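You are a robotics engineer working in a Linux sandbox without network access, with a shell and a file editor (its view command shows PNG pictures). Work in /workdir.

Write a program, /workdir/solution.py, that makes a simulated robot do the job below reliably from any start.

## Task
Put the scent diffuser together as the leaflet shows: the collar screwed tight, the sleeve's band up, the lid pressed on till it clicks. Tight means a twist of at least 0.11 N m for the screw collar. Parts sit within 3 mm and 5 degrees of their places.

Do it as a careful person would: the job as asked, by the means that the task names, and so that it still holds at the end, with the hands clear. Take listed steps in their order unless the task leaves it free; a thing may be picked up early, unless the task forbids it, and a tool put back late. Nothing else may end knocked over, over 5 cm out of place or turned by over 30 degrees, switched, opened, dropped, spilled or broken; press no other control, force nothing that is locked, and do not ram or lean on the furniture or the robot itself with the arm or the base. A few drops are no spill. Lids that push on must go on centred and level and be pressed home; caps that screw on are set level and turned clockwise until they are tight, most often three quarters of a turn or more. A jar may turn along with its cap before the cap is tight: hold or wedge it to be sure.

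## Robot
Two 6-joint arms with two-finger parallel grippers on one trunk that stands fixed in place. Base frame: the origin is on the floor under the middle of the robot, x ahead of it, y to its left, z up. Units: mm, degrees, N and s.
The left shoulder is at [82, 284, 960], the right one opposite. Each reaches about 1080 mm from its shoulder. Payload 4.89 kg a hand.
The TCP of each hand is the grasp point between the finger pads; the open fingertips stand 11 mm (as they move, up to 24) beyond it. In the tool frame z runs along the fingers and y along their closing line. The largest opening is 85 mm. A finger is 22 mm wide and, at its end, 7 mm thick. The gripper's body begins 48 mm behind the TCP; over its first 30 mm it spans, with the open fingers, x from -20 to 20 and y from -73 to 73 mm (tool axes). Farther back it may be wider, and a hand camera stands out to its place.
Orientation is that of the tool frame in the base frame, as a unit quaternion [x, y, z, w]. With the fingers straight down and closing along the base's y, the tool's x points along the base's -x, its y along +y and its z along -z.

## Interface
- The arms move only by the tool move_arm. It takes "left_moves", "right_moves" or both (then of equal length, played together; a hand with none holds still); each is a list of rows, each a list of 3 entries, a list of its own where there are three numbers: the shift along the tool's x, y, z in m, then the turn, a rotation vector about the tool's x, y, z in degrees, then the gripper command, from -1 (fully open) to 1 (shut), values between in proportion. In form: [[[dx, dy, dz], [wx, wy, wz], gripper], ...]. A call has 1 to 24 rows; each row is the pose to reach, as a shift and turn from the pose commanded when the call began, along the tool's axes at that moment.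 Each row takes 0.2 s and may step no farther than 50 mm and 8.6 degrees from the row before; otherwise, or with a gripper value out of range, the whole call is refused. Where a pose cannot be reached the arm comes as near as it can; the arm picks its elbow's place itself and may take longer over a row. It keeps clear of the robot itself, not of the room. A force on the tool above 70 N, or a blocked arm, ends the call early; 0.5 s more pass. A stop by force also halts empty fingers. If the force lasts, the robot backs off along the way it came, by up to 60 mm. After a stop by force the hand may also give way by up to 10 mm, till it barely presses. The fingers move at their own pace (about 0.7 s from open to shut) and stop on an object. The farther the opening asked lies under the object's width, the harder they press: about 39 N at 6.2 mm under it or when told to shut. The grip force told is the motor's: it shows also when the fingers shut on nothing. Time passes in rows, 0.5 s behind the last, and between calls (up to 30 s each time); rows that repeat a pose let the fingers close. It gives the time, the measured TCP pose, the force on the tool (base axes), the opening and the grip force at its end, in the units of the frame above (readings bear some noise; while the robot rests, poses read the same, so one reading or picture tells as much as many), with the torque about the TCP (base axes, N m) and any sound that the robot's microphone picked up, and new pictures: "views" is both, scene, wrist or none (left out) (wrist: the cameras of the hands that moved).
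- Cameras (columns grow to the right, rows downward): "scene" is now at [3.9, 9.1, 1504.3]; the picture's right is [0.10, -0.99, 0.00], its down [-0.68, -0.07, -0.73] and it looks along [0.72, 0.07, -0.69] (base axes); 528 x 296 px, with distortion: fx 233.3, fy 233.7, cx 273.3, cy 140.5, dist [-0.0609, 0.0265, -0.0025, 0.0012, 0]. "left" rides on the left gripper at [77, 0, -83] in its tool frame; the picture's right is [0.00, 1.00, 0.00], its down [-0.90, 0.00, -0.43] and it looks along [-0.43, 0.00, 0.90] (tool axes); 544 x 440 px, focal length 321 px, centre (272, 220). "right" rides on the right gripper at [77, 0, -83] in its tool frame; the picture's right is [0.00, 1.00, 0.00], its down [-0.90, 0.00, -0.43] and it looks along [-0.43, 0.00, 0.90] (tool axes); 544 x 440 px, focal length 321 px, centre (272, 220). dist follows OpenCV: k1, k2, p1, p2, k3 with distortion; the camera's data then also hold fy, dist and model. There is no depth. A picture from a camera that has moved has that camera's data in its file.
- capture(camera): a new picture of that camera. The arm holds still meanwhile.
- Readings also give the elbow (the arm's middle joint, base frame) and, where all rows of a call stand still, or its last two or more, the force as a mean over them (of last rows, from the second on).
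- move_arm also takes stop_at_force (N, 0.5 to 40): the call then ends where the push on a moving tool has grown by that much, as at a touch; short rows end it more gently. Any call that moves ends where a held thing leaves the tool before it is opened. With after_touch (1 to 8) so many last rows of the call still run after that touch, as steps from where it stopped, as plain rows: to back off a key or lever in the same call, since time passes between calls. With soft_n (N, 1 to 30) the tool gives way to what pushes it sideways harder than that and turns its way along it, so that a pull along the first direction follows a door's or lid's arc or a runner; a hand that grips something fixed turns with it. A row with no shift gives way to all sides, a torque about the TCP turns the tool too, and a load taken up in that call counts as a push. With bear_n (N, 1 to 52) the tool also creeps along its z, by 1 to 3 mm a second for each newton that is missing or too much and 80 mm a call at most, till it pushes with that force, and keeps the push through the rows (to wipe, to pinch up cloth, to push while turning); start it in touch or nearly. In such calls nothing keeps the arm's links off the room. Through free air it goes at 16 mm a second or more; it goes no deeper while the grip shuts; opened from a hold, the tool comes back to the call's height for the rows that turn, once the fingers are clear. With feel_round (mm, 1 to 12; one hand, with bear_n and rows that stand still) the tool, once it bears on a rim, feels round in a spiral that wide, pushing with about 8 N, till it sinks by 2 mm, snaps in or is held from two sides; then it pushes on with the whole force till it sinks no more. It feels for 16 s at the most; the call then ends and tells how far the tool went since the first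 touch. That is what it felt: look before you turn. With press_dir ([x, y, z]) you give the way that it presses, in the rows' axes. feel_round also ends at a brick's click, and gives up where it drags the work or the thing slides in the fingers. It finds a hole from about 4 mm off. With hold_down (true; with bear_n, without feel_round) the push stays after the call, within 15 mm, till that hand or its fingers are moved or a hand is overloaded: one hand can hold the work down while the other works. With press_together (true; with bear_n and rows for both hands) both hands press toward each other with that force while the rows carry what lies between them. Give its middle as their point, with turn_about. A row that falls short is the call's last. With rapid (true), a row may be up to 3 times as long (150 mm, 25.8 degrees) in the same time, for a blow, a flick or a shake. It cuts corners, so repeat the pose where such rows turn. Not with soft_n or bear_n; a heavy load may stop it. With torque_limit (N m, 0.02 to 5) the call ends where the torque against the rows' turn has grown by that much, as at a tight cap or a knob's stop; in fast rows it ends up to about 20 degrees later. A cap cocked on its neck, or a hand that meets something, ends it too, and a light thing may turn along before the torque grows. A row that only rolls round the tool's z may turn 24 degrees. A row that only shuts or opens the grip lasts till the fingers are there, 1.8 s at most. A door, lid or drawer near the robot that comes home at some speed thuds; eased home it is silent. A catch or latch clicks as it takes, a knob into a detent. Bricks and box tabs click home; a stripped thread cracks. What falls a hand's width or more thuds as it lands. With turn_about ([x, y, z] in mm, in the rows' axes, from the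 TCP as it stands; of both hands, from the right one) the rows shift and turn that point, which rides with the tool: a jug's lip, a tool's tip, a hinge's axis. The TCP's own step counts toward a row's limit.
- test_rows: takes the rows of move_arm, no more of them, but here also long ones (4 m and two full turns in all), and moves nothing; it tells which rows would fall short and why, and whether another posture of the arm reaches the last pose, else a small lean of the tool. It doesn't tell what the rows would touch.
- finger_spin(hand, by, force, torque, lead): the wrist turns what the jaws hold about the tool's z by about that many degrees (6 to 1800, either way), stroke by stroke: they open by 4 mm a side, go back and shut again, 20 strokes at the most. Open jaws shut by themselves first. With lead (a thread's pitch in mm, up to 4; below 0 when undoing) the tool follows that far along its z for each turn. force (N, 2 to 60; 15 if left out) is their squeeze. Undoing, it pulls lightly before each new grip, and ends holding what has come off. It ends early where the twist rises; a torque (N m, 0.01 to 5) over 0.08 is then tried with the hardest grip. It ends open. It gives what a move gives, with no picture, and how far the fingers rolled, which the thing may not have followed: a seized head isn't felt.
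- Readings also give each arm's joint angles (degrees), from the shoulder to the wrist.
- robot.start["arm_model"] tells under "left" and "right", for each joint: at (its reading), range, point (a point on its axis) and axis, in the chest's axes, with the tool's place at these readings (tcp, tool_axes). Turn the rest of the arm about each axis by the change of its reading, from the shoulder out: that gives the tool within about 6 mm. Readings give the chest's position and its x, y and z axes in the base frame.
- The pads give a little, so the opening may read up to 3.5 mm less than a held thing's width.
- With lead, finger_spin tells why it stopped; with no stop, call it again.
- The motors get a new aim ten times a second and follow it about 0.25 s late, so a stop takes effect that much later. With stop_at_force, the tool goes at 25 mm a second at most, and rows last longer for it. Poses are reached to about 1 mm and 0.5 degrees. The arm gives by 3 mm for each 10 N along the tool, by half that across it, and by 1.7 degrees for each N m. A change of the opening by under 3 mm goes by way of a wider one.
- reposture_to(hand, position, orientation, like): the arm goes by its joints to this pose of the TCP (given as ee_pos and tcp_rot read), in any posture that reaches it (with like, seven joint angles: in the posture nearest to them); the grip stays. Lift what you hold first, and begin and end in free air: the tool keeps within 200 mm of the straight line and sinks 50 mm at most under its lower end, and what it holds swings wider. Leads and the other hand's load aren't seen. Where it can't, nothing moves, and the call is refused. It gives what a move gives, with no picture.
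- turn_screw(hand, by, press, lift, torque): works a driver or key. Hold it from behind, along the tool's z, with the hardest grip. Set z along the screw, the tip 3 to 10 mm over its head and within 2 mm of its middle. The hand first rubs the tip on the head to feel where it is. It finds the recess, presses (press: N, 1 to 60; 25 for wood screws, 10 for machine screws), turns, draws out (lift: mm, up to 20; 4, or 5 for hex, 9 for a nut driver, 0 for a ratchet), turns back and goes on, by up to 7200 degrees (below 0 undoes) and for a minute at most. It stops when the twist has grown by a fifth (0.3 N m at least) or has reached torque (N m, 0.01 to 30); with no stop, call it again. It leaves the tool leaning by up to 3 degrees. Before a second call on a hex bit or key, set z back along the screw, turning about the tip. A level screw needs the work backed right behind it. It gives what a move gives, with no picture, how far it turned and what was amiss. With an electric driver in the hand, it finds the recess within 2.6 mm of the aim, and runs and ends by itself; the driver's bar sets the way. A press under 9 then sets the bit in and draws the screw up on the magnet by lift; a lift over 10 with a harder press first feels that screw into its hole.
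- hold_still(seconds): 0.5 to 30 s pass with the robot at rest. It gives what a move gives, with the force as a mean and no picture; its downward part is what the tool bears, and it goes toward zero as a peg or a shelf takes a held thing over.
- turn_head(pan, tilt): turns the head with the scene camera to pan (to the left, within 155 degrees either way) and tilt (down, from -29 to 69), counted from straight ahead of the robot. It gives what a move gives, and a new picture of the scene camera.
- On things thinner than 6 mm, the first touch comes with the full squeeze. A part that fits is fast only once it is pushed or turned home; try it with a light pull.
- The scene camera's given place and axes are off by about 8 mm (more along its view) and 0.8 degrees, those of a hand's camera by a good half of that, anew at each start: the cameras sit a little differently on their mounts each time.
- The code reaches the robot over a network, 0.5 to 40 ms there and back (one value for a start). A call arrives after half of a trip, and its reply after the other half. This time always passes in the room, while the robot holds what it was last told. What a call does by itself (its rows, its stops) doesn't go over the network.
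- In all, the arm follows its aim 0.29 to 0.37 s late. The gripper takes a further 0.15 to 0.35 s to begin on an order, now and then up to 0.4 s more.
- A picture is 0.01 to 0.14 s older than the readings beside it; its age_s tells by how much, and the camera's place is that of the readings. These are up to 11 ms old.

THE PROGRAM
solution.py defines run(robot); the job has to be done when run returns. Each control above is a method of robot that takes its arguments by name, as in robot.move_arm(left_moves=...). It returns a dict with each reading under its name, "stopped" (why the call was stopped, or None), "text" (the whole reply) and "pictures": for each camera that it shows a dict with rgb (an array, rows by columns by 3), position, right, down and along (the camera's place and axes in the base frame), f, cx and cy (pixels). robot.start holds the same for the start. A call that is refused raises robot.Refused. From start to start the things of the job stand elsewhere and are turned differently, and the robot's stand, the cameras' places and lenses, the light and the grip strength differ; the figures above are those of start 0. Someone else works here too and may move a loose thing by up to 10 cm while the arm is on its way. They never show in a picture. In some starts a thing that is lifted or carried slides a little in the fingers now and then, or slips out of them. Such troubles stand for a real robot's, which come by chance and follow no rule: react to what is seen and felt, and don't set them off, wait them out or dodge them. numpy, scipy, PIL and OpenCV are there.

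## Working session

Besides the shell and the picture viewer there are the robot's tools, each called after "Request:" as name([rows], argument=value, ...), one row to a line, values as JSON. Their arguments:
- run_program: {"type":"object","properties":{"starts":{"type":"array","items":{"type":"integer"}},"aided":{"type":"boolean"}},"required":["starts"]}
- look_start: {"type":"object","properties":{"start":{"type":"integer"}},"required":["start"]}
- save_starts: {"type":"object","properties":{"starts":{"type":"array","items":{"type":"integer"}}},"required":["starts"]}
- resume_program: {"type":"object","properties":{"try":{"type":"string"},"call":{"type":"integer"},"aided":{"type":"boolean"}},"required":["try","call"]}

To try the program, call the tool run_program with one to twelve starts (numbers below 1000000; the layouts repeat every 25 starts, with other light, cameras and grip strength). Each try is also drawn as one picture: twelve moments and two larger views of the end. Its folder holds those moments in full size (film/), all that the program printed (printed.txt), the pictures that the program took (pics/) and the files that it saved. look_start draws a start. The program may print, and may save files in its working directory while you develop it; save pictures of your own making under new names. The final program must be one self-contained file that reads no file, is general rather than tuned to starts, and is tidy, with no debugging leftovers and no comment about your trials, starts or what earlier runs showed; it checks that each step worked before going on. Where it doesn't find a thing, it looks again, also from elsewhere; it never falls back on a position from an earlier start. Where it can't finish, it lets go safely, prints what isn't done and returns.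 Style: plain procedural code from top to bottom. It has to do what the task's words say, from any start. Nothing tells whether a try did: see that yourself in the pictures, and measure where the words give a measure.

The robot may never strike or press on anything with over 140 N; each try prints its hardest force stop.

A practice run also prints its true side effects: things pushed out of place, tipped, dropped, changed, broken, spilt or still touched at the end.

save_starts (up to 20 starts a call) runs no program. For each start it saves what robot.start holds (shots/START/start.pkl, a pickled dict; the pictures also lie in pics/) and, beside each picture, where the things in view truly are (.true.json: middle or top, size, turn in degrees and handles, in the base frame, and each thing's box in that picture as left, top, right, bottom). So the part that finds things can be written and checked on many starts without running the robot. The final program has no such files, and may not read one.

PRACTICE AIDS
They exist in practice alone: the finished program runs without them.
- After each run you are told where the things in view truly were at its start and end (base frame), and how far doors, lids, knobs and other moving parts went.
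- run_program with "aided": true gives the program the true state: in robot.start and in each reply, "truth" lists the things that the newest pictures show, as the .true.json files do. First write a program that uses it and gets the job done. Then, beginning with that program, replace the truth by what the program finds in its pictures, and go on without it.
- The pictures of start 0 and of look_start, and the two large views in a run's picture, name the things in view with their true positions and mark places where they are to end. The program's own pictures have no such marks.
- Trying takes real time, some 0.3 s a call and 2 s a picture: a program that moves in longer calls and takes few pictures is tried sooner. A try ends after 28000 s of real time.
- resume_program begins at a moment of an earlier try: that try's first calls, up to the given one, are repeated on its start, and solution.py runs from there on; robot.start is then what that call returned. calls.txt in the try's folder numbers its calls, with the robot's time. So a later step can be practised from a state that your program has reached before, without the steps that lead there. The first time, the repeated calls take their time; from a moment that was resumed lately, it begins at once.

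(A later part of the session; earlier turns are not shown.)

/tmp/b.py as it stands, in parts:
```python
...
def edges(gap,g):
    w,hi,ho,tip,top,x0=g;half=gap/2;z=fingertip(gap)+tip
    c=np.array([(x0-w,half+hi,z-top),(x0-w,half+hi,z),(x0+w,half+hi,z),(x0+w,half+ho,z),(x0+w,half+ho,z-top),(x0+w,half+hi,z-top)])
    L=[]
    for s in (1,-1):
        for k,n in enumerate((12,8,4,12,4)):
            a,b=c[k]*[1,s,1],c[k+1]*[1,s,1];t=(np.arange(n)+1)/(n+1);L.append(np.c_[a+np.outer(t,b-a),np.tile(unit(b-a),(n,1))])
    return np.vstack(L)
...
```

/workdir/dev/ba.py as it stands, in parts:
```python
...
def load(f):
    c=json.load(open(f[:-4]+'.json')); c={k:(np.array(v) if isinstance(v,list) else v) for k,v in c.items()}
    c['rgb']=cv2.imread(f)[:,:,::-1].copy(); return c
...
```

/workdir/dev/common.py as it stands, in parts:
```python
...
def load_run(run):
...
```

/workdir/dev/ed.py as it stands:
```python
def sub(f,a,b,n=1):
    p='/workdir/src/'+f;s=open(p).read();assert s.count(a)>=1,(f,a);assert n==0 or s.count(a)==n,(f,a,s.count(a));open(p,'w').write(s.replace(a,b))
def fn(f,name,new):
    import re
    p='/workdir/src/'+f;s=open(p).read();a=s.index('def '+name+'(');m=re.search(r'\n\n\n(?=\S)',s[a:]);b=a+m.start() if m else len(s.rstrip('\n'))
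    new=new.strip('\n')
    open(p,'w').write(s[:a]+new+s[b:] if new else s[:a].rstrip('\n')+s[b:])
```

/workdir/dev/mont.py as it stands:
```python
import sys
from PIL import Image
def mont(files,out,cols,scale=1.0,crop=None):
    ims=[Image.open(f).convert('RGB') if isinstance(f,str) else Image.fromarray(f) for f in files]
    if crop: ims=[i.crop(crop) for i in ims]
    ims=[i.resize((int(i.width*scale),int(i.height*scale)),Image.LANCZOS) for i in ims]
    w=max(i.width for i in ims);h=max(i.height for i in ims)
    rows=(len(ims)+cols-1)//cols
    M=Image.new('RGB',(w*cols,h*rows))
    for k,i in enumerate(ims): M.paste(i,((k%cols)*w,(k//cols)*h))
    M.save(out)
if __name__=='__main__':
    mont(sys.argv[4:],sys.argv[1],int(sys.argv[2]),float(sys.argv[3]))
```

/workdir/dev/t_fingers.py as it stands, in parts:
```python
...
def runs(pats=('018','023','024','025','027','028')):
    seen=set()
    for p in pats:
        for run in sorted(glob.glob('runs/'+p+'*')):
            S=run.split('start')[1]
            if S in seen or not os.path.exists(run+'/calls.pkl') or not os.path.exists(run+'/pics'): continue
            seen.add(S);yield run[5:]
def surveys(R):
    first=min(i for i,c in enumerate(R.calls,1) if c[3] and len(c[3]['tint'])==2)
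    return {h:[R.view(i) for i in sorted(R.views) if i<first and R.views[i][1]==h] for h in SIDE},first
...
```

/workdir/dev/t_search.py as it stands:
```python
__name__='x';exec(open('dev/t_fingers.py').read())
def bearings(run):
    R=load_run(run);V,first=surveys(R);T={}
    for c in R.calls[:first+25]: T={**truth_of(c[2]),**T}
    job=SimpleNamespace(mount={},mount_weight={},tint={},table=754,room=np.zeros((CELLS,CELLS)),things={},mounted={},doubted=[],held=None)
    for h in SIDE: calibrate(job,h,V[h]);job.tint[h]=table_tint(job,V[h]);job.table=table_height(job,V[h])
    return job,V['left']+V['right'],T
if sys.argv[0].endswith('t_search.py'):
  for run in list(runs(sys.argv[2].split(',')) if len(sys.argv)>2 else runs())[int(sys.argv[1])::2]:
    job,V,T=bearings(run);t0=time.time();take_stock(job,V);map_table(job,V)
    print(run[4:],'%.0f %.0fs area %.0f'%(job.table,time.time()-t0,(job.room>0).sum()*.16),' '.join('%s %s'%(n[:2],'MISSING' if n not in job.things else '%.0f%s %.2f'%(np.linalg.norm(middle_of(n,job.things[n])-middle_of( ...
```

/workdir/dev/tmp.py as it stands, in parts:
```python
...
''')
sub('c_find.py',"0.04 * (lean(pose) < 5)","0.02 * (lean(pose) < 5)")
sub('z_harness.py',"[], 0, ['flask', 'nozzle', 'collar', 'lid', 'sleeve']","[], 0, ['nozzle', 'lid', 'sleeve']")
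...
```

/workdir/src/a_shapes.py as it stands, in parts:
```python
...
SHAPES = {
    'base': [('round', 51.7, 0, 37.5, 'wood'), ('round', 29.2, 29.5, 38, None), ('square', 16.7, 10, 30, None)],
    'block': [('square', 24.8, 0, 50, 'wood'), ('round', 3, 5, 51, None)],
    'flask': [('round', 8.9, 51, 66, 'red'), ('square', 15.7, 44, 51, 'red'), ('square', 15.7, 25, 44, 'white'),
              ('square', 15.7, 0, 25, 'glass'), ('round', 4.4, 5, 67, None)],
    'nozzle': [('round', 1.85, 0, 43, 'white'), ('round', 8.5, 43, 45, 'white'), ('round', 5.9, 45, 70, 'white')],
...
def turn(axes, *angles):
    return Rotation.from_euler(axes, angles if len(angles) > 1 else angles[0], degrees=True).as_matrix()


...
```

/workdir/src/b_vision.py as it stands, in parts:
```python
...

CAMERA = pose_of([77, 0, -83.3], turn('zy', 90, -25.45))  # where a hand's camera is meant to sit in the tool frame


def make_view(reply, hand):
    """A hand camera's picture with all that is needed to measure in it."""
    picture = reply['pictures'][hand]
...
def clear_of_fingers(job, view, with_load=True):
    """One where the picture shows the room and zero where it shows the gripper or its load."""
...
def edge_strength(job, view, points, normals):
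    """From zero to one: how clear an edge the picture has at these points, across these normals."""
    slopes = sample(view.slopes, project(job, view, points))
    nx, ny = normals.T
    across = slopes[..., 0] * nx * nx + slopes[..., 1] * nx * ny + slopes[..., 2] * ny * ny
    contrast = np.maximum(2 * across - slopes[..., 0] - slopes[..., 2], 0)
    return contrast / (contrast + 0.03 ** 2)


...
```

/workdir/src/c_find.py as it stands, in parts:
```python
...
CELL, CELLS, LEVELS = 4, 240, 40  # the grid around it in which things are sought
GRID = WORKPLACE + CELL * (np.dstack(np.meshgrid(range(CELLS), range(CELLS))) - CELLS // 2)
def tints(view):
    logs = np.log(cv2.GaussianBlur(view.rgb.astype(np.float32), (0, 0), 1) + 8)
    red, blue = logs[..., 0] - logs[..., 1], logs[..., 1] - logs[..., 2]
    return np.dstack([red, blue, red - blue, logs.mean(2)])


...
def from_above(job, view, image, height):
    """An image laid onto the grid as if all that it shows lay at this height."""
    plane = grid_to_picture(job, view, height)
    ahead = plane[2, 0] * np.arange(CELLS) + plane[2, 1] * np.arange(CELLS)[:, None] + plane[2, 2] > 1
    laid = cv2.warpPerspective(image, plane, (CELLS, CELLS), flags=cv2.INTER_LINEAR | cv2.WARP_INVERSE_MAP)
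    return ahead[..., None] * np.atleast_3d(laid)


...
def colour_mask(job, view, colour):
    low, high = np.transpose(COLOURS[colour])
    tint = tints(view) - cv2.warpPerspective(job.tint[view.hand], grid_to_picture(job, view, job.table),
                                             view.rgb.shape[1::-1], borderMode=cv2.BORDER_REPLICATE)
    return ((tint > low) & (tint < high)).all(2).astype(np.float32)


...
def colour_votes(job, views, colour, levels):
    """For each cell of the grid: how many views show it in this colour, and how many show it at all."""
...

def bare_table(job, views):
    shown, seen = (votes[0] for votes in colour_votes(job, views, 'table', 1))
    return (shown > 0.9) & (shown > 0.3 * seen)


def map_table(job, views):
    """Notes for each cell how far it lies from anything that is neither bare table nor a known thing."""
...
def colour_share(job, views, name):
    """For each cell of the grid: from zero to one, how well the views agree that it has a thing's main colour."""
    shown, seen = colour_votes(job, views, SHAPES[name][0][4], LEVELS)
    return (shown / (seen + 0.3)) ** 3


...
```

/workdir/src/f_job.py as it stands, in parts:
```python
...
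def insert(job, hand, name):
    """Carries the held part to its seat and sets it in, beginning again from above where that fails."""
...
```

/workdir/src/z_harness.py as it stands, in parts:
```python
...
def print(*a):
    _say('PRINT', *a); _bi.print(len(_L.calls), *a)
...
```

```bash
cd /workdir && cat dev/t_fingers.py dev/common.py dev/ev.sh dev/build.sh; ls runs; (export OMP_NUM_THREADS=1; nohup python3 dev/t_search.py 0 > /tmp/s0.txt 2>&1 & nohup python3 dev/t_search.py 1 > /tmp/s1.txt 2>&1 &) ; sleep 1
```

```text
exec(open('dev/common.py').read())
def runs(pats=('018','023','024','025','027','028')):
    seen=set()
    for p in pats:
        for run in sorted(glob.glob('runs/'+p+'*')):
            S=run.split('start')[1]
            if S in seen or not os.path.exists(run+'/calls.pkl') or not os.path.exists(run+'/pics'): continue
            seen.add(S);yield run[5:]
def surveys(R):
    first=min(i for i,c in enumerate(R.calls,1) if c[3] and len(c[3]['tint'])==2)
    return {h:[R.view(i) for i in sorted(R.views) if i<first and R.views[i][1]==h] for h in SIDE},first
def fview(views):
    v=SimpleNamespace(**vars(views[0]));v.tone=np.mean([w.tone for w in views],0);v.slopes=np.mean([w.slopes for w in views],0)
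    v.given=np.linalg.inv(v.tool)@v.given;v.tool=np.eye(4);return v
if __name__=='__main__':
  out=[]
  for run in runs():
    try: R=load_run(run);V,first=surveys(R)
    except Exception as e: print(run,repr(e));continue
    st=[c[3] for c in R.calls if c[3] and len(c[3].get('level',()))==2]
    for h in SIDE:
        job=SimpleNamespace(mount={h:np.eye(4)},mount_weight={});calibrate(job,h,V[h])
        v=fview(V[h]);v.rgb=None
        out.append((run,h,v,job.mount[h],job.mount_weight[h],st[0]['mount'][h] if st else None))
  pickle.dump(out,open('/tmp/fing.pkl','wb'));print(len(out))
import sys,pickle,glob,time;sys.path.insert(0,'/workdir/dev')
for f in sorted(glob.glob('/workdir/src/[a-y]_*.py')): exec(compile(open(f).read(),f,'exec'))
from mont import mont
from PIL import Image
np.set_printoptions(precision=2,suppress=True,linewidth=170)
TN={'diffuser base':'base','square flask':'flask','mist nozzle':'nozzle','drying block':'block','screw collar':'collar','diffuser sleeve':'sleeve','diffuser lid':'lid'}
def truth_of(r,T=None):
    T={} if T is None else T
    for t in r.get('truth',[]):
        if t['name'] in TN: T[TN[t['name']]]=pose_of([*t['centre'][:2],t['foot_top_z'][0]],turn('z',t['yaw']))
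    return T
def survey(S):
    st,vs=pickle.load(open(f'/workdir/runs/011_start{S}/views.pkl','rb'));T=truth_of(st);V=[]
    for h,r,c in vs: truth_of(c,T);V.append(make_view({**r,'pictures':c['pictures']},h))
    job=SimpleNamespace(mount={h:np.eye(4) for h in SIDE},mount_weight={})
    return job,V,T
def vec(P): return np.r_[P[:3,3],Rotation.from_matrix(P[:3,:3]).as_rotvec(degrees=True)]
def overlay(job,view,things,name=None,Z=4,half=50,mask=False):
    im=(255*(view.rgb/255)**.65).astype(np.uint8)
    if mask: im=(im*(.6+.4*clear_of_fingers(job,view)[...,None])).astype(np.uint8)
    im=Image.fromarray(im)
    if name: o=(project(job,view,middle_of(name,things[name]))-half).astype(int);im=im.crop((*o,*(o+2*half)))
    else: o=np.zeros(2)
    im=np.array(im.resize((int(im.width*Z),int(im.height*Z)),Image.BICUBIC))
    for n in ([name] if name else things):
        P,N=visible_edges(job,view,n,things[n])
        for u in project(job,view,P):
            q=((u-o+.5)*Z-.5).round().astype(int)
            if 0<=q[0]<im.shape[1]-1 and 0<=q[1]<im.shape[0]-1: im[q[1]:q[1]+1+(Z>2),q[0]:q[0]+1+(Z>2)]=(0,255,0)
    return im[::-1,::-1].copy()
CAM=pose_of([77,0,-83],turn('yz',25.45,0).T@np.array([[0,-1,0],[1,0,0],[0,0,1.]]))
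def fileview(f,gap=85):
    import json
    c=json.load(open(f[:-4]+'.json'));c['rgb']=np.array(Image.open(f).convert('RGB'));h='left' if 'left' in f else 'right'
    T=pose_of(c['position'],np.array([c['right'],c['down'],c['along']]).T)@np.linalg.inv(CAM)
    return make_view({'pictures':{h:c},h+'_ee_pos':T[:3,3],h+'_tcp_rot':Rotation.from_matrix(T[:3,:3]).as_quat(),h+'_finger_gap':gap},h)
import json,os
def load_run(run):
    run=glob.glob(f'/workdir/runs/{run}*')[0];calls,room=pickle.load(open(run+'/calls.pkl','rb'));room=regrid(calls,room);idx={}
    for f in glob.glob(run+'/pics/*.json'):
        if 'true' not in f: idx.setdefault(tuple(json.load(open(f))['position']),[]).append(f[:-5]+'.png')
    views={};used={}
    for i,(n,k,r,st) in enumerate(calls,1):
        for h,p in r['pictures'].items():
            if h in SIDE and idx:
                key=tuple(np.round(p['position'],1).tolist());fs=sorted(idx[key],key=lambda f:int(os.path.basename(f).split('_')[0]));u=used[key]=used.get(key,-1)+1
                views[i]=(fs[min(u,len(fs)-1)],h)
    def view(i):
        f,h=views[i];r=calls[i-1][2];return make_view({**r,'pictures':{h:{**r['pictures'][h],'rgb':np.array(Image.open(f).convert('RGB'))}}},h)
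    def job(i): return SimpleNamespace(**{**calls[i-1][3],'tint':{h:np.broadcast_to(t,(CELLS,CELLS,4)).astype(np.float32) for h,t in calls[i-1][3]['tint'].items()}},doubted=[],missed={h:[] for h in SIDE},room=room,reply=calls[i-1][2])
    return SimpleNamespace(calls=calls,views=views,view=view,job=job,dir=run)
def tr_of(r,name):
    for t in r.get('truth') or []:
        if TN.get(t['name'])==name: return t
def held_log(R):
    for i,(n,k,r,st) in enumerate(R.calls,1):
        if st and st['held'] and n=='move_arm':
            h='left' if 'left_moves' in k else 'right';t=tr_of(r,st['held']);T=tool_pose(r,h)
            yield i,h,st['held'],r,t,(inward(T,t['centre'])-middle_of(st['held'],st['grasp']) if t else None)

def regrid(calls,room):
    c=calls[-1][3].get('corner')
    if c is None: return room
    d=(c-GRID[0,0])/CELL
    return cv2.warpAffine(room.astype(np.float32),np.float32([[1,0,d[0]],[0,1,d[1]]]),(CELLS,CELLS))
#!/bin/sh
for d in runs/$1*; do echo "== $d"; grep -E "${2:-!!|PRINT|Traceback|Error|turn_collar|snap|thud|left the}" $d/log.txt | cut -c1-${3:-190}; done
cd /workdir; if [ "$1" = final ]; then cat src/[a-y]_*.py > solution.py; else cat src/[a-z]_*.py > solution.py; fi; python3 -m pyflakes solution.py 2>/dev/null; python3 -c "import ast;ast.parse(open('solution.py').read())"; wc -l solution.py
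002_start1
004_start1
005_start12
006_start12
007_start12
008_start12
009_start12
010_start12
011_start0
011_start14
011_start18
011_start23
012_start4
013_start2
014_start0
014_start2
014_start6
015_start26
015_start27
015_start28
015_start29
015_start30
015_start32
015_start33
015_start34
016_start29
016_start32
016_start35
016_start36
017_start35
018_start29
018_start35
018_start36
018_start37
018_start38
018_start39
019_start38
020_start36
021_start38
022_start38
023_start29
023_start40
023_start41
023_start42
023_start43
023_start44
023_start45
023_start46
023_start47
023_start48
023_start49
023_start50
024_start51
024_start52
024_start53
024_start54
024_start55
024_start56
025_start57
025_start58
026_start57
026_start58
027_start59
027_start60
027_start61
027_start62
027_start68
027_start71
028_start72
028_start73
028_start74
028_start75
028_start76
028_start77
028_start78
028_start79
028_start80
028_start81
028_start82
028_start83
```

```bash
cd /workdir && python3 - <<'E'
import pickle,glob,collections
c=collections.Counter()
for f in sorted(glob.glob('runs/02[3-8]*/calls.pkl')):
    try: calls,_=pickle.load(open(f,'rb'))
    except Exception as e: print(f,e);continue
    for n,k,r,st in calls:
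        if r.get('heard'): c[(str(r['heard'])[:100],st['held'],len(st['mounted']))]+=1
for k,v in c.most_common(): print(v,k)
E
cat /tmp/s0.txt /tmp/s1.txt
```

```text
31 ('snap', 'lid', 4)
8 ('thud', 'collar', 2)
1 ('thud', None, 3)
1 ('thud', 'sleeve', 3)
1 ('thud, thud', 'lid', 4)
```

```bash
cd /workdir && grep -v '   call' runs/028_start75/log.txt | cut -c1-170 | sed -n 1,90p
```

```text
 11    22 table_height 741.8 
 22    46 table_height 739.8 
 22    46 search base [ 0.5  0.4 -0.4] lean 0.0/0 yaw -1.3 0.76 (5s)
 22    46 search block [0.5 1.9 1. ] lean 0.0/0 yaw -0.4 0.68 (3s)
 22    46 search sleeve [ 2.9 -0.7  2.4] lean 0.0/0 0.84 (5s)
 22    46 search flask [ 0.3 -0.8 -0.4] lean 0.0/0 yaw 0.3 0.80 (5s)
 22    46 search collar [ 1.   0.9 -1.2] lean 0.0/0 0.82 (2s)
 22    46 search lid [ 1.4 -1.3  1.2] lean 0.0/0 0.76 (4s)
 22    46 search nozzle [-0.9 -0.2  1.2] lean 0.0/0 0.63 (15s)
 30    92 calibrate_on_parts right [ 1.16  2.67 -7.73  0.04  0.43 -0.65] ba[ 0.1  0.2 -0.7] bl[-0.3 -0.1 -0.2] sl[ 2.  -1.1  3. ] fl[-0.  -0.6 -0.2] co[ 0.  -0.7  0.2] li
 41   117 calibrate_on_parts left [-2.96 -4.78  3.74 -0.04 -0.46 -0.11] ba[0.1 0.4 0.2] bl[0.9 0.7 0.4] sl[ 1.  -0.4  1.3] fl[0.9 0.1 0.1] co[1.1 0.7 0.8] li[ 0.9 -0.3  0
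 41   117 plan_mounting flask ('left', 44, -20, 10) 
 45   127 measure base [-0.1  0.7  0.2] lean 0.0/0 yaw -0.3 0.78 
 49   135 measure flask [0.9 0.1 0.4] lean 0.0/0 yaw -0.5 0.79 
 51   139 measure flask [ 0.8 -0.   0.4] lean 0.0/0 yaw 0.0 0.81 
 56   148 pick_up flask [ 0.7 -0.4  0.4] lean 0.2/0 yaw -0.3 gap 31.9 
 59   154 follow_slide flask False [ 0.7 -0.7  0.6] lean 0.2/0 yaw -0.2 0.75 
 59   154 measure base [-0.4  0.8  0.2] lean 0.0/0 yaw -0.3 0.76 
 65   162 follow_slide flask False [ 0.5 -0.4  0.7] lean 0.1/0 yaw -0.2 0.72 
 68   169 insert flask off seat [-0.31 -0.59  0.25] 
 74   180 measure base [-0.1  0.8  0.2] lean 0.0/0 yaw -0.9 0.74 
 74   180 check_seat flask off [0.14 0.28 0.28] truth [1.  0.1 0.7] lean 0.4/0 yaw -0.3 
 74   180 plan_mounting nozzle ('left', 53, 0, 10) 
 78   189 measure nozzle [0.4 0.  1.8] lean 0.0/0 0.81 
 80   193 measure nozzle [0.4 0.  1.7] lean 0.0/0 0.82 
 87   204 pick_up nozzle [0.4 0.1 1.7] lean 0.5/0 gap 12.1 
 90   210 follow_slide nozzle False [ 0.7 -0.3  1.7] lean 0.1/0 0.64 
 90   210 measure base [-0.6  0.5  0.2] lean 0.0/0 yaw -0.1 0.77 
 93   214 follow_slide nozzle False [ 1.  -0.2  1.2] lean 0.1/0 0.70 
 95   220 insert nozzle off seat [-0.23 -0.37  1.  ] 
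101   231 measure base [-0.4  0.8  0.2] lean 0.0/0 yaw -0.4 0.74 
101   231 check_seat nozzle off [-0.36 -0.06  0.88] truth [ 0.3 -0.3  1.3] lean 0.3/0 
101   231 plan_mounting collar ('left', 52, 435, 10) 
105   240 measure collar [1.  0.3 1.3] lean 0.0/0 0.83 
107   244 measure collar [1.  0.3 1.5] lean 0.0/0 0.84 
114   255 pick_up collar [-0.5  0.4  0.5] lean 0.2/0 gap 28.0 
116   261 !! TRUTH collar slid [ 47.4  64.7 114.6] to [835.0, 96.0, 754.0] tilt 0 -> 90 down [ 0.17 -0.    0.99]
116   261 PRINT Setback: the collar is no longer between the fingers
128   283 search collar [ 0.5 -0.5  0. ] lean 90.8/90 0.68 (5s)
128   283 plan_mounting collar None 
128   283 plan_stopover collar ('left', 58, 37, 0, array([756. , 127.5, 752.9]), array([-0., -1.,  0.])) (1s)
132   299 measure collar [ 1.6 -0.1  0.5] lean 88.3/90 0.67 
132   299 PRINT Setback: the collar lies the other way round
145   321 search collar [ 1.  -0.1  0.3] lean 89.9/90 0.64 (5s)
145   321 plan_mounting collar None 
145   321 plan_stopover collar ('left', 64, -144, 0, array([756. , 127.5, 752.9]), array([-0., -1.,  0.])) (1s)
150   338 measure collar [ 1.3 -0.3  1.1] lean 88.8/90 0.73 
152   343 measure collar [ 1.3 -0.2  1.2] lean 89.3/90 0.74 
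159   354 pick_up collar [0.2 0.9 1.2] lean 89.3/90 gap 28.1 
162   360 follow_slide collar False [-0.3  0.2  0.5] lean 90.0/91 0.59 
169   371 set_down done 
169   371 plan_mounting collar ('left', 107, -90, -45) 
173   379 measure base [-0.4  0.6  0.2] lean 0.0/0 yaw -0.3 0.73 
177   387 measure collar None 0.35 
177   387 PRINT Setback: the collar is not where it was
189   408 search collar [ 0.3 -0.3 -0.5] lean 90.5/90 0.60 (5s)
189   408 plan_mounting collar None 
189   408 plan_stopover collar ('left', 34, 90, -5, array([752.25, 126.5 , 752.9 ]), array([ 0.5 , -0.87,  0.  ])) (1s)
193   424 measure collar [ 1.1 -0.3  0.6] lean 90.0/90 0.63 
193   424 PRINT Setback: the collar lies the other way round
206   446 search collar [ 2.   0.2 -5.9] lean 180.0/90 0.64 (6s)
206   446 plan_mounting collar None 
206   446 plan_stopover collar ('right', 189, 300, -50, array([704.25, 102.5 , 752.9 ]), array([ 0.5 , -0.87,  0.  ])) (5s)
213   475 measure collar None 0.48 
213   475 PRINT Setback: the collar is not where it was
227   498 search collar [-1.  -0.3 -0.8] lean 88.9/90 0.60 (5s)
227   498 plan_mounting collar ('right', 131, 99, 35) 
232   514 measure base [ 0.2 -0.4 -0.7] lean 0.0/0 yaw -0.4 0.76 
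236   522 measure collar [ 0.8 -0.6  0.5] lean 89.8/90 0.68 
239   529 measure collar [ 0.8 -0.7  0.2] lean 88.9/90 0.72 
246   540 pick_up collar [ 0.3 -0.7  0.2] lean 88.9/90 gap 28.1 
251   551 follow_slide collar False [0.1 0.1 0.8] lean 0.1/1 0.73 
251   551 measure base [-0.7  0.2 -0.7] lean 0.0/0 yaw 0.5 0.73 
254   556 follow_slide collar False [-0.   0.5  0.8] lean 0.1/1 0.78 
255   560 insert collar off seat [0.55 0.31 1.28] 
263   578 measure base [ 0.3 -0.3 -0.7] lean 0.0/0 yaw 0.7 0.78 
263   578 check_seat collar off [ 0.14 -0.22  0.3 ] truth [ 0.4 -0.6  0.4] lean 0.9/0 
263   578 plan_strokes ('right', 8, np.int64(80), np.int64(100)) 
279   606 !! TRUTH nozzle moved [ 3. -1.  0.] to [887.0, 2.0, 808.0] tilt 0 -> 1 down 
342   737 turn_collar True 0.2 grip 23.7 
348   748 measure base [ 0.7 -0.5 -0.7] lean 0.0/0 yaw -0.1 0.78 
348   748 check_seat collar off [ 0.67  0.08 -0.09] truth [ 0.4 -0.4 -0. ] lean 0.7/0 
348   748 plan_mounting sleeve ('right', 60, 15, 15) 
352   756 measure sleeve [ 1.2 -0.8 -0.2] lean 0.0/0 0.80 
354   760 measure sleeve [ 1.2 -0.7 -0.2] lean 0.0/0 0.83 
361   772 pick_up sleeve [ 1.1  0.6 -1.2] lean 0.2/0 gap 55.9 
362   774 PRINT Setback: the sleeve is no longer between the fingers
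374   796 search sleeve [ 0.5 -0.3  0.3] lean 0.0/0 0.88 (3s)
374   796 plan_mounting sleeve ('right', 61, 15, 15) 
379   810 measure base [ 0.5 -0.2 -0.7] lean 0.0/0 yaw 0.4 0.78 
```

```bash
cd /workdir && sleep 420; cat /tmp/s0.txt /tmp/s1.txt
```

```text
start29 738 35s area 2879 ba 2 0.77 bl 3 0.61 sl 2 0.86 fl 2 0.76 co 2 0.90 li 2 0.68 no 1 0.75
start36 738 30s area 2681 ba 2 0.77 bl 2 0.60 sl 1 0.87 fl 1 0.80 co 1 0.93 li 2 0.66 no 1 0.74
start38 738 20s area 2545 ba 2 0.83 bl 2 0.69 sl 2 0.88 fl 2 0.81 co 2 0.89 li 2 0.78 no 2 0.80
start40 740 31s area 2805 ba 0 0.80 bl 1 0.66 sl 0 0.88 fl 1 0.83 co 0 0.90 li 1 0.71 no 1 0.76
start42 740 22s area 2749 ba 1 0.81 bl 2 0.68 sl 1 0.86 fl 1 0.84 co 1 0.89 li 2 0.76 no 1 0.77
start44 740 22s area 2738 ba 0 0.82 bl 1 0.68 sl 1 0.90 fl 1 0.83 co 1 0.93 li 1 0.76 no 0 0.82
start46 740 30s area 2556 ba 1 0.76 bl 1 0.61 sl 1 0.88 fl 1 0.76 co 1 0.81 li 1 0.73 no 0 0.75
start48 740 21s area 2972 ba 1 0.84 bl 2 0.76 sl 1 0.86 fl 2 0.85 co 2 0.90 li 2 0.81 no 1 0.77
start50 740 32s area 2625 ba 1 0.79 bl 1 0.66 sl 1 0.91 fl 1 0.83 co 0 0.89 li 1 0.75 no 0 0.75
start52 740 31s area 2430 ba 0 0.79 bl 1 0.61 sl 0 0.87 fl 0 0.77 co 0 0.92 li 1 0.72 no 1 0.70
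start54 742 23s area 3000 ba 2 0.81 bl 2 0.69 sl 1 0.90 fl 1 0.82 co 1 0.89 li 1 0.73 no 1 0.78
start56 740 24s area 2418 ba 1 0.79 bl 1 0.68 sl 1 0.85 fl 1 0.79 co 1 0.88 li 1 0.78 no 1 0.74
start58 738 24s area 2689 ba 2 0.82 bl 3 0.73 sl 2 0.89 fl 2 0.83 co 1 0.92 li 2 0.79 no 2 0.76
start60 738 22s area 2744 ba 2 0.83 bl 2 0.78 sl 1 0.89 fl 1 0.83 co 2 0.91 li 2 0.81 no 1 0.81
start62 740 31s area 2736 ba 0 0.79 bl 1 0.68 sl 1 0.83 fl 1 0.76 co 1 0.91 li 1 0.74 no 1 0.68
start35 738 23s area 2664 ba 2 0.78 bl 1 0.69 sl 1 0.87 fl 1 0.79 co 1 0.90 li 1 0.75 no 1 0.73
start37 740 21s area 2773 ba 1 0.84 bl 2 0.75 sl 1 0.87 fl 1 0.84 co 2 0.92 li 1 0.82 no 1 0.77
start39 740 22s area 2968 ba 1 0.82 bl 1 0.70 sl 1 0.87 fl 1 0.83 co 1 0.93 li 1 0.76 no 0 0.84
start41 738 22s area 2789 ba 2 0.82 bl 1 0.73 sl 1 0.87 fl 1 0.80 co 1 0.90 li 1 0.76 no 1 0.73
start43 742 30s area 2592 ba 3 0.75 bl 1 0.63 sl 4 0.85 fl 0 0.79 co 1 0.80 li 1 0.69 no 0 0.71
start45 738 30s area 2392 ba 2 0.78 bl 2 0.65 sl 1 0.88 fl 2 0.80 co 3 0.80 li 2 0.74 no 1 0.77
start47 740 21s area 2780 ba 1 0.82 bl 1 0.71 sl 1 0.88 fl 1 0.84 co 1 0.87 li 1 0.80 no 1 0.84
start49 740 18s area 2743 ba 1 0.79 bl 1 0.74 sl 0 0.83 fl 2 0.82 co 0 0.88 li 1 0.69 no 1 0.70
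start51 738 21s area 2511 ba 2 0.84 bl 2 0.71 sl 1 0.87 fl 1 0.79 co 1 0.92 li 2 0.77 no 1 0.80
start53 738 30s area 2700 ba 2 0.79 bl 2 0.66 sl 1 0.87 fl 2 0.78 co 2 0.91 li 3 0.71 no 1 0.76
start55 740 21s area 2593 ba 0 0.84 bl 2 0.72 sl 1 0.86 fl 0 0.83 co 0 0.93 li 1 0.76 no 1 0.78
start57 740 23s area 2470 ba 1 0.80 bl 1 0.67 sl 1 0.91 fl 1 0.81 co 1 0.89 li 1 0.73 no 1 0.77
start59 738 24s area 2482 ba 2 0.81 bl 2 0.67 sl 1 0.91 fl 2 0.85 co 2 0.86 li 2 0.77 no 2 0.84
start61 740 22s area 2505 ba 0 0.80 bl 2 0.75 sl 1 0.86 fl 1 0.80 co 3 0.89 li 1 0.71 no 1 0.69
start68 738 23s area 2606 ba 2 0.80 bl 2 0.72 sl 1 0.89 fl 2 0.83 co 3 0.84 li 3 0.73 no 1 0.75
start72 738 25s area 2754 ba 2 0.80 bl 2 0.76 sl 1 0.86 fl 2 0.81 co 1 0.88 li 1 0.75 no 1 0.72
```

```bash
cd /workdir && cp -r src dev/src_v4 && cat dev/ed.py && sleep 100; tail -n 6 /tmp/s0.txt /tmp/s1.txt; pgrep -f t_search
```

```text
def sub(f,a,b,n=1):
    p='/workdir/src/'+f;s=open(p).read();assert s.count(a)>=1,(f,a);assert n==0 or s.count(a)==n,(f,a,s.count(a));open(p,'w').write(s.replace(a,b))
def fn(f,name,new):
    import re
    p='/workdir/src/'+f;s=open(p).read();a=s.index('def '+name+'(');m=re.search(r'\n\n\n(?=\S)',s[a:]);b=a+m.start() if m else len(s.rstrip('\n'))
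    new=new.strip('\n')
    open(p,'w').write(s[:a]+new+s[b:] if new else s[:a].rstrip('\n')+s[b:])
==> /tmp/s0.txt <==
start73 738 25s area 3029 ba 2 0.82 bl 2 0.73 sl 1 0.84 fl 2 0.83 co 1 0.90 li 1 0.79 no 1 0.76
start75 738 25s area 2531 ba 2 0.80 bl 1 0.79 sl 1 0.87 fl 1 0.83 co 1 0.89 li 1 0.77 no 1 0.73
start77 740 26s area 2522 ba 1 0.83 bl 2 0.73 sl 1 0.88 fl 1 0.83 co 1 0.92 li 2 0.80 no 1 0.78
start79 738 24s area 3703 ba 2 0.81 bl 3 0.72 sl 2 0.85 fl 2 0.81 co 2 0.90 li 2 0.76 no 2 0.78
start81 740 22s area 2481 ba 0 0.83 bl 2 0.72 sl 1 0.87 fl 1 0.83 co 1 0.91 li 1 0.81 no 0 0.73
start83 740 22s area 2753 ba 1 0.80 bl 2 0.69 sl 1 0.87 fl 1 0.81 co 1 0.92 li 1 0.78 no 1 0.79

==> /tmp/s1.txt <==
start72 738 25s area 2754 ba 2 0.80 bl 2 0.76 sl 1 0.86 fl 2 0.81 co 1 0.88 li 1 0.75 no 1 0.72
start74 740 29s area 2828 ba 1 0.81 bl 2 0.71 sl 1 0.88 fl 1 0.82 co 1 0.88 li 1 0.79 no 1 0.79
start76 740 49s area 3353 ba 2 0.81 bl 2 0.68 sl 1 0.86 fl 1 0.77 co 1 0.92 li 2 0.71 no 1 0.77
start78 740 36s area 2417 ba 1 0.80 bl 1 0.60 sl 0 0.94 fl 1 0.82 co 1 0.86 li 1 0.71 no 0 0.80
start80 738 25s area 2555 ba 2 0.80 bl 2 0.70 sl 1 0.85 fl 1 0.79 co 1 0.93 li 2 0.75 no 1 0.73
start82 740 24s area 2531 ba 1 0.81 bl 2 0.71 sl 1 0.91 fl 2 0.81 co 2 0.90 li 2 0.78 no 1 0.74
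```

```bash
cd /workdir && ls runs/028_start76 | head; ls shots | head -30; python3 - <<'E'
import pickle
calls,room=pickle.load(open('runs/028_start76/calls.pkl','rb'))
T={}
for c in calls:
    for t in c[2].get('truth') or []: T.setdefault(t['name'],t)
for t in T.values(): print({k:v for k,v in t.items() if k in('name','centre','size','yaw','tilt','foot_top_z')})
E
```

```text
calls.pkl
calls.txt
film
film.png
log.txt
pics
printed.txt
solution.py
0
1
10
11
12
13
14
15
16
17
18
19
2
20
21
22
23
24
3
4
5
6
7
8
9
{'name': 'diffuser base', 'centre': [860.0, -49.0, 759.0], 'size': [104.0, 104.0, 38.0], 'yaw': -97.0, 'tilt': 0, 'foot_top_z': [740.0, 778.0]}
{'name': 'square flask', 'centre': [728.0, -91.0, 773.0], 'size': [32.0, 32.0, 66.0], 'yaw': 68.0, 'tilt': 0, 'foot_top_z': [740.0, 806.0]}
{'name': 'diffuser sleeve', 'centre': [934.0, -185.0, 787.0], 'size': [56.0, 56.0, 95.0], 'yaw': 81.0, 'tilt': 0, 'foot_top_z': [740.0, 835.0]}
{'name': 'screw collar', 'centre': [704.0, 19.0, 747.0], 'size': [28.0, 28.0, 15.0], 'yaw': -133.0, 'tilt': 0, 'foot_top_z': [740.0, 755.0]}
{'name': 'diffuser lid', 'centre': [784.0, -155.0, 754.0], 'size': [56.0, 56.0, 29.0], 'yaw': -90.0, 'tilt': 0, 'foot_top_z': [740.0, 769.0]}
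{'name': 'folded teal t-shirt', 'centre': [776.0, 252.0, 771.0], 'size': [189.0, 229.0, 21.0], 'yaw': -89.0, 'tilt': 0, 'foot_top_z': [761.0, 782.0]}
{'name': 'drying block', 'centre': [859.0, 62.0, 765.0], 'size': [50.0, 50.0, 50.0], 'yaw': -92.0, 'tilt': 0, 'foot_top_z': [740.0, 790.0]}
{'name': 'leaflet', 'centre': [1043.0, 82.0, 873.0], 'size': [420.0, 193.0, 265.0], 'yaw': -91.0, 'tilt': 0, 'foot_top_z': [740.0, 1005.0]}
{'name': 'mist nozzle', 'centre': [859.0, 62.0, 782.0], 'size': [17.0, 17.0, 70.0], 'yaw': 178.0, 'tilt': 0, 'foot_top_z': [747.0, 817.0]}
{'name': 'orange t-shirt', 'centre': [910.0, 594.0, 744.0]}
{'name': 'face cloth', 'centre': [988.0, -462.0, 853.0]}
{'name': 'small spray bottle', 'centre': [1216.0, -430.0, 962.0], 'size': [99.0, 52.0, 225.0], 'yaw': -90.0, 'tilt': 0, 'foot_top_z': [850.0, 1075.0]}
```

View /workdir/start0/pics/000_scene.png

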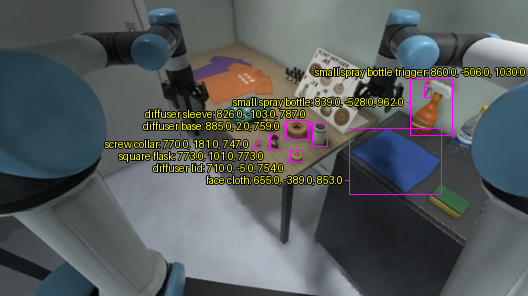

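```bash
cd /workdir && cat > dev/t_room.py <<'E'
import sys
ARG=sys.argv[1:];sys.argv=['x']
exec(open('dev/t_search.py').read())
out={}
for run in list(runs())[int(ARG[0])::2]:
    job,V,T=bearings(run);R=load_run(run);TT={}
    for c in R.calls[:60]:
        for t in c[2].get('truth') or []: TT.setdefault(t['name'],t)
    job.things={n:p for n,p in T.items()}
    shown,seen=(v[0] for v in colour_votes(job,V,'table',1))
    out[run]=(job,TT,shown,seen)
pickle.dump(out,open('/tmp/room%s.pkl'%ARG[0],'wb'))
E
export OMP_NUM_THREADS=1; (python3 dev/t_room.py 0 & python3 dev/t_room.py 1; wait); cat > /tmp/r.py <<'E'
exec(open('dev/common.py').read())
D={**pickle.load(open('/tmp/room0.pkl','rb')),**pickle.load(open('/tmp/room1.pkl','rb'))}
ims=[]
for run,(job,TT,shown,seen) in sorted(D.items(),key=lambda k:int(k[0].split('start')[1])):
    bare=(shown>0.9)&(shown>0.3*seen)
    im=np.dstack([bare*200,255*shown/(seen+.01),seen*12]).astype(np.uint8)
    L=TT.get('leaflet')
    if L and 'size' in L:
        c=(np.array([[1,1],[1,-1],[-1,-1],[-1,1]])*np.array(L['size'][:2])/2)@turn('z',L['yaw'])[:2,:2].T+L['centre'][:2]
        cv2.polylines(im,[((c-GRID[0,0])/CELL).astype(np.int32)],True,(255,255,255))
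    im=im.transpose(1,0,2)[::-1,::-1].copy();cv2.putText(im,run.split('start')[1],(3,14),0,.5,(255,255,255));ims.append(im[:200])
while len(ims)%7: ims.append(0*ims[0])
Image.fromarray(np.vstack([np.hstack(ims[i:i+7]) for i in range(0,len(ims),7)])).save('/tmp/rooms.png')
E
python3 /tmp/r.py
```

```text
(no output)
```

View /tmp/rooms.png

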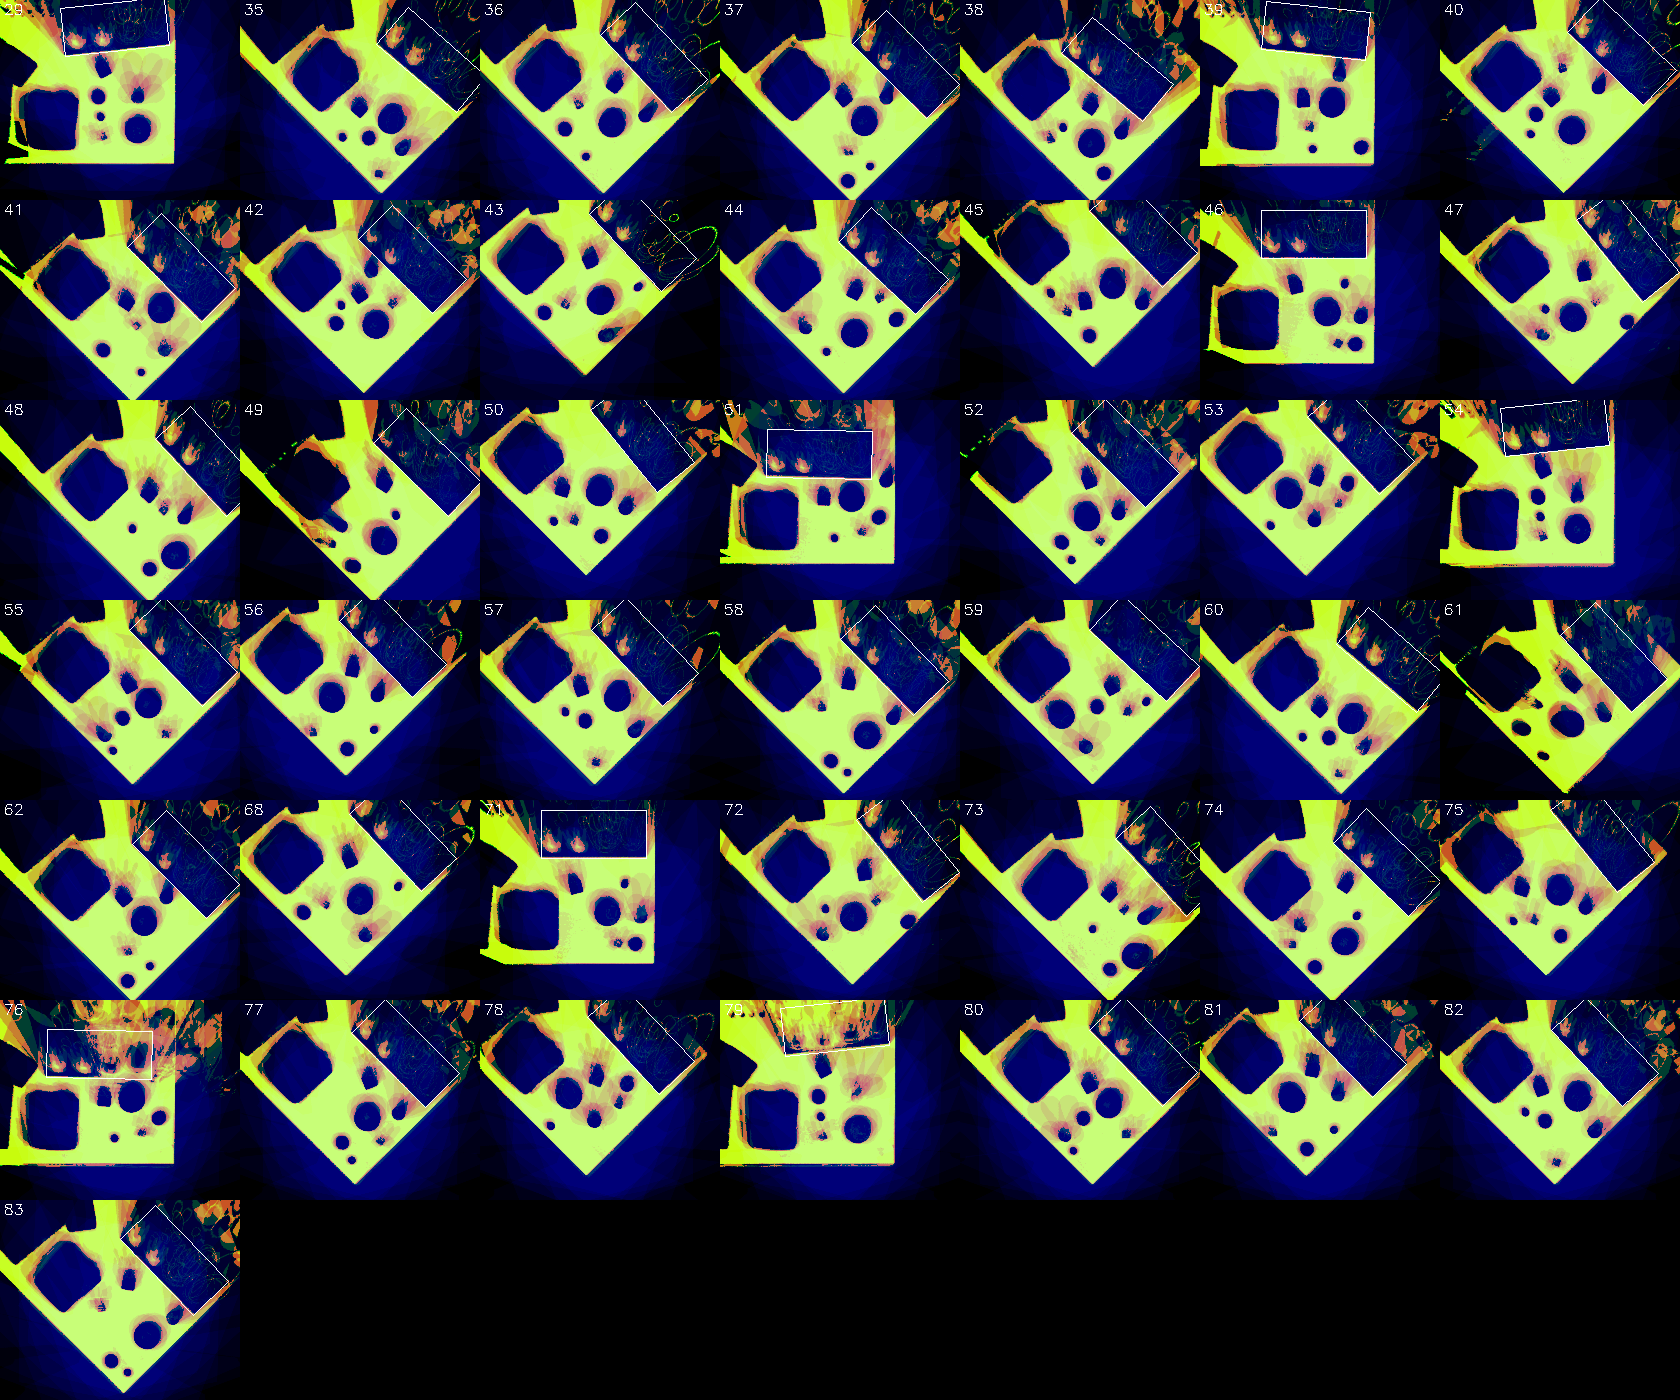

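```bash
cd /workdir && cat > /tmp/r2.py <<'E'
import sys
sys.argv=['x']
exec(open('dev/t_search.py').read())
D={**pickle.load(open('/tmp/room0.pkl','rb')),**pickle.load(open('/tmp/room1.pkl','rb'))}
rows=[]
for run in ['028_start79','028_start76']:
    job=D[run][0];R=load_run(run);V,_=surveys(R)
    vs=[V['left'][2],V['right'][2],V['right'][1]]
    rows.append(np.hstack([v.rgb[::-1,::-1] for v in vs]))
    def t(v):
        x=tints(v)
        return np.clip(np.dstack([x[...,0]*600+60,x[...,1]*600+60,0*x[...,1]+200*colour_mask(job,v,'table')]),0,255).astype(np.uint8)[::-1,::-1]
    rows.append(np.hstack([t(v) for v in vs]))
Image.fromarray(np.vstack(rows)).resize((1224,1320)).save('/tmp/a.png')
E
python3 /tmp/r2.py
```

```text
(no output)
```

View /tmp/a.png

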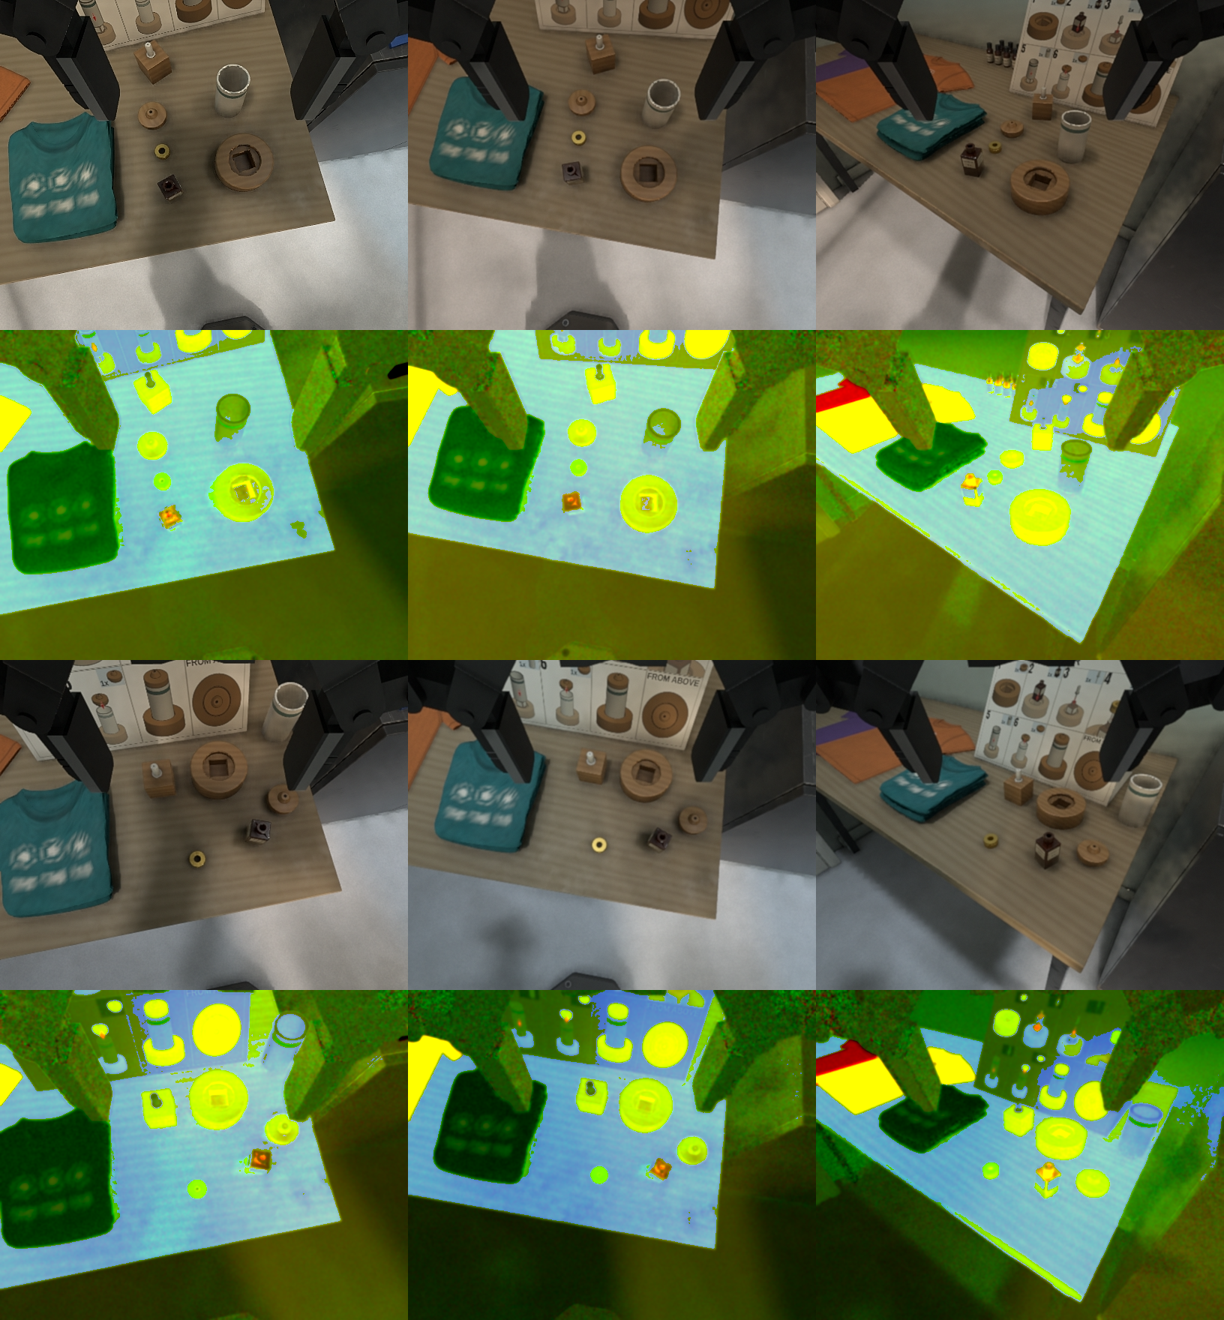

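```bash
cd /workdir && python3 - <<'E'
import sys;sys.path.insert(0,'/workdir/dev')
from ed import *
fn('c_find.py','colour_votes','''
def votes(job, views, masks, levels):
    """For each cell of the grid: how many views show it within their masks, and how many show it at all."""
    counts = np.zeros((levels, CELLS, CELLS, 2), np.float32)
    for view, mask in zip(views, masks):
        clear = clear_of_fingers(job, view)
        image = np.dstack([mask * clear, clear])
        for level in range(levels):
            counts[level] += from_above(job, view, image, job.table + level * CELL)
    return counts[..., 0], counts[..., 1]


def table_mask(job, view):
    """The largest patch of the picture that has the table's colour and is not crossed by edges."""
    plain = colour_mask(job, view, 'table') * (view.slopes[..., 0] + view.slopes[..., 2] < EDGE ** 2)
    _, patches = cv2.connectedComponents(cv2.morphologyEx(plain, cv2.MORPH_OPEN, np.ones((3, 3))).astype(np.uint8))
    return (patches == 1 + np.bincount(patches.ravel(), minlength=2)[1:].argmax()).astype(np.float32)
''')
fn('c_find.py','bare_table','''
def bare_table(job, views):
    shown, seen = (counts[0] for counts in votes(job, views, [table_mask(job, view) for view in views], 1))
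    return (shown > 0.9) & (shown > 0.3 * seen)
''')
sub('c_find.py',"    shown, seen = colour_votes(job, views, SHAPES[name][0][4], LEVELS)\n","    shown, seen = votes(job, views, [colour_mask(job, view, SHAPES[name][0][4]) for view in views], LEVELS)\n")
sub('b_vision.py',"0.03 ** 2)","EDGE ** 2)")
sub('b_vision.py',"in the tool frame\n\n\ndef make_view","in the tool frame\nEDGE = 0.03  # the relative change of brightness from pixel to pixel that counts as an edge\n\n\ndef make_view")
E
cat > /tmp/r.py <<'E'
import sys
sys.argv=['x']
exec(open('dev/t_search.py').read())
D={**pickle.load(open('/tmp/room0.pkl','rb')),**pickle.load(open('/tmp/room1.pkl','rb'))}
ims=[]
for run,(job,TT,shown0,seen) in sorted(D.items(),key=lambda k:int(k[0].split('start')[1])):
    V,_=surveys(load_run(run));V=V['left']+V['right']
    shown, seen = (counts[0] for counts in votes(job, V, [table_mask(job, view) for view in V], 1))
    bare=(shown>0.9)&(shown>0.3*seen)
    map_table(job,V)
    im=np.dstack([(job.room>0)*200,255*shown/(seen+.01),seen*12]).astype(np.uint8)
    L=TT.get('leaflet')
    if L and 'size' in L:
        c=(np.array([[1,1],[1,-1],[-1,-1],[-1,1]])*np.array(L['size'][:2])/2)@turn('z',L['yaw'])[:2,:2].T+L['centre'][:2]
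        cv2.polylines(im,[((c-GRID[0,0])/CELL).astype(np.int32)],True,(255,255,255))
    im=im.transpose(1,0,2)[::-1,::-1].copy();cv2.putText(im,run.split('start')[1],(3,14),0,.5,(255,255,255));ims.append(im[:200])
while len(ims)%7: ims.append(0*ims[0])
Image.fromarray(np.vstack([np.hstack(ims[i:i+7]) for i in range(0,len(ims),7)])).save('/tmp/rooms.png')
E
python3 /tmp/r.py
```

```text
(no output)
```

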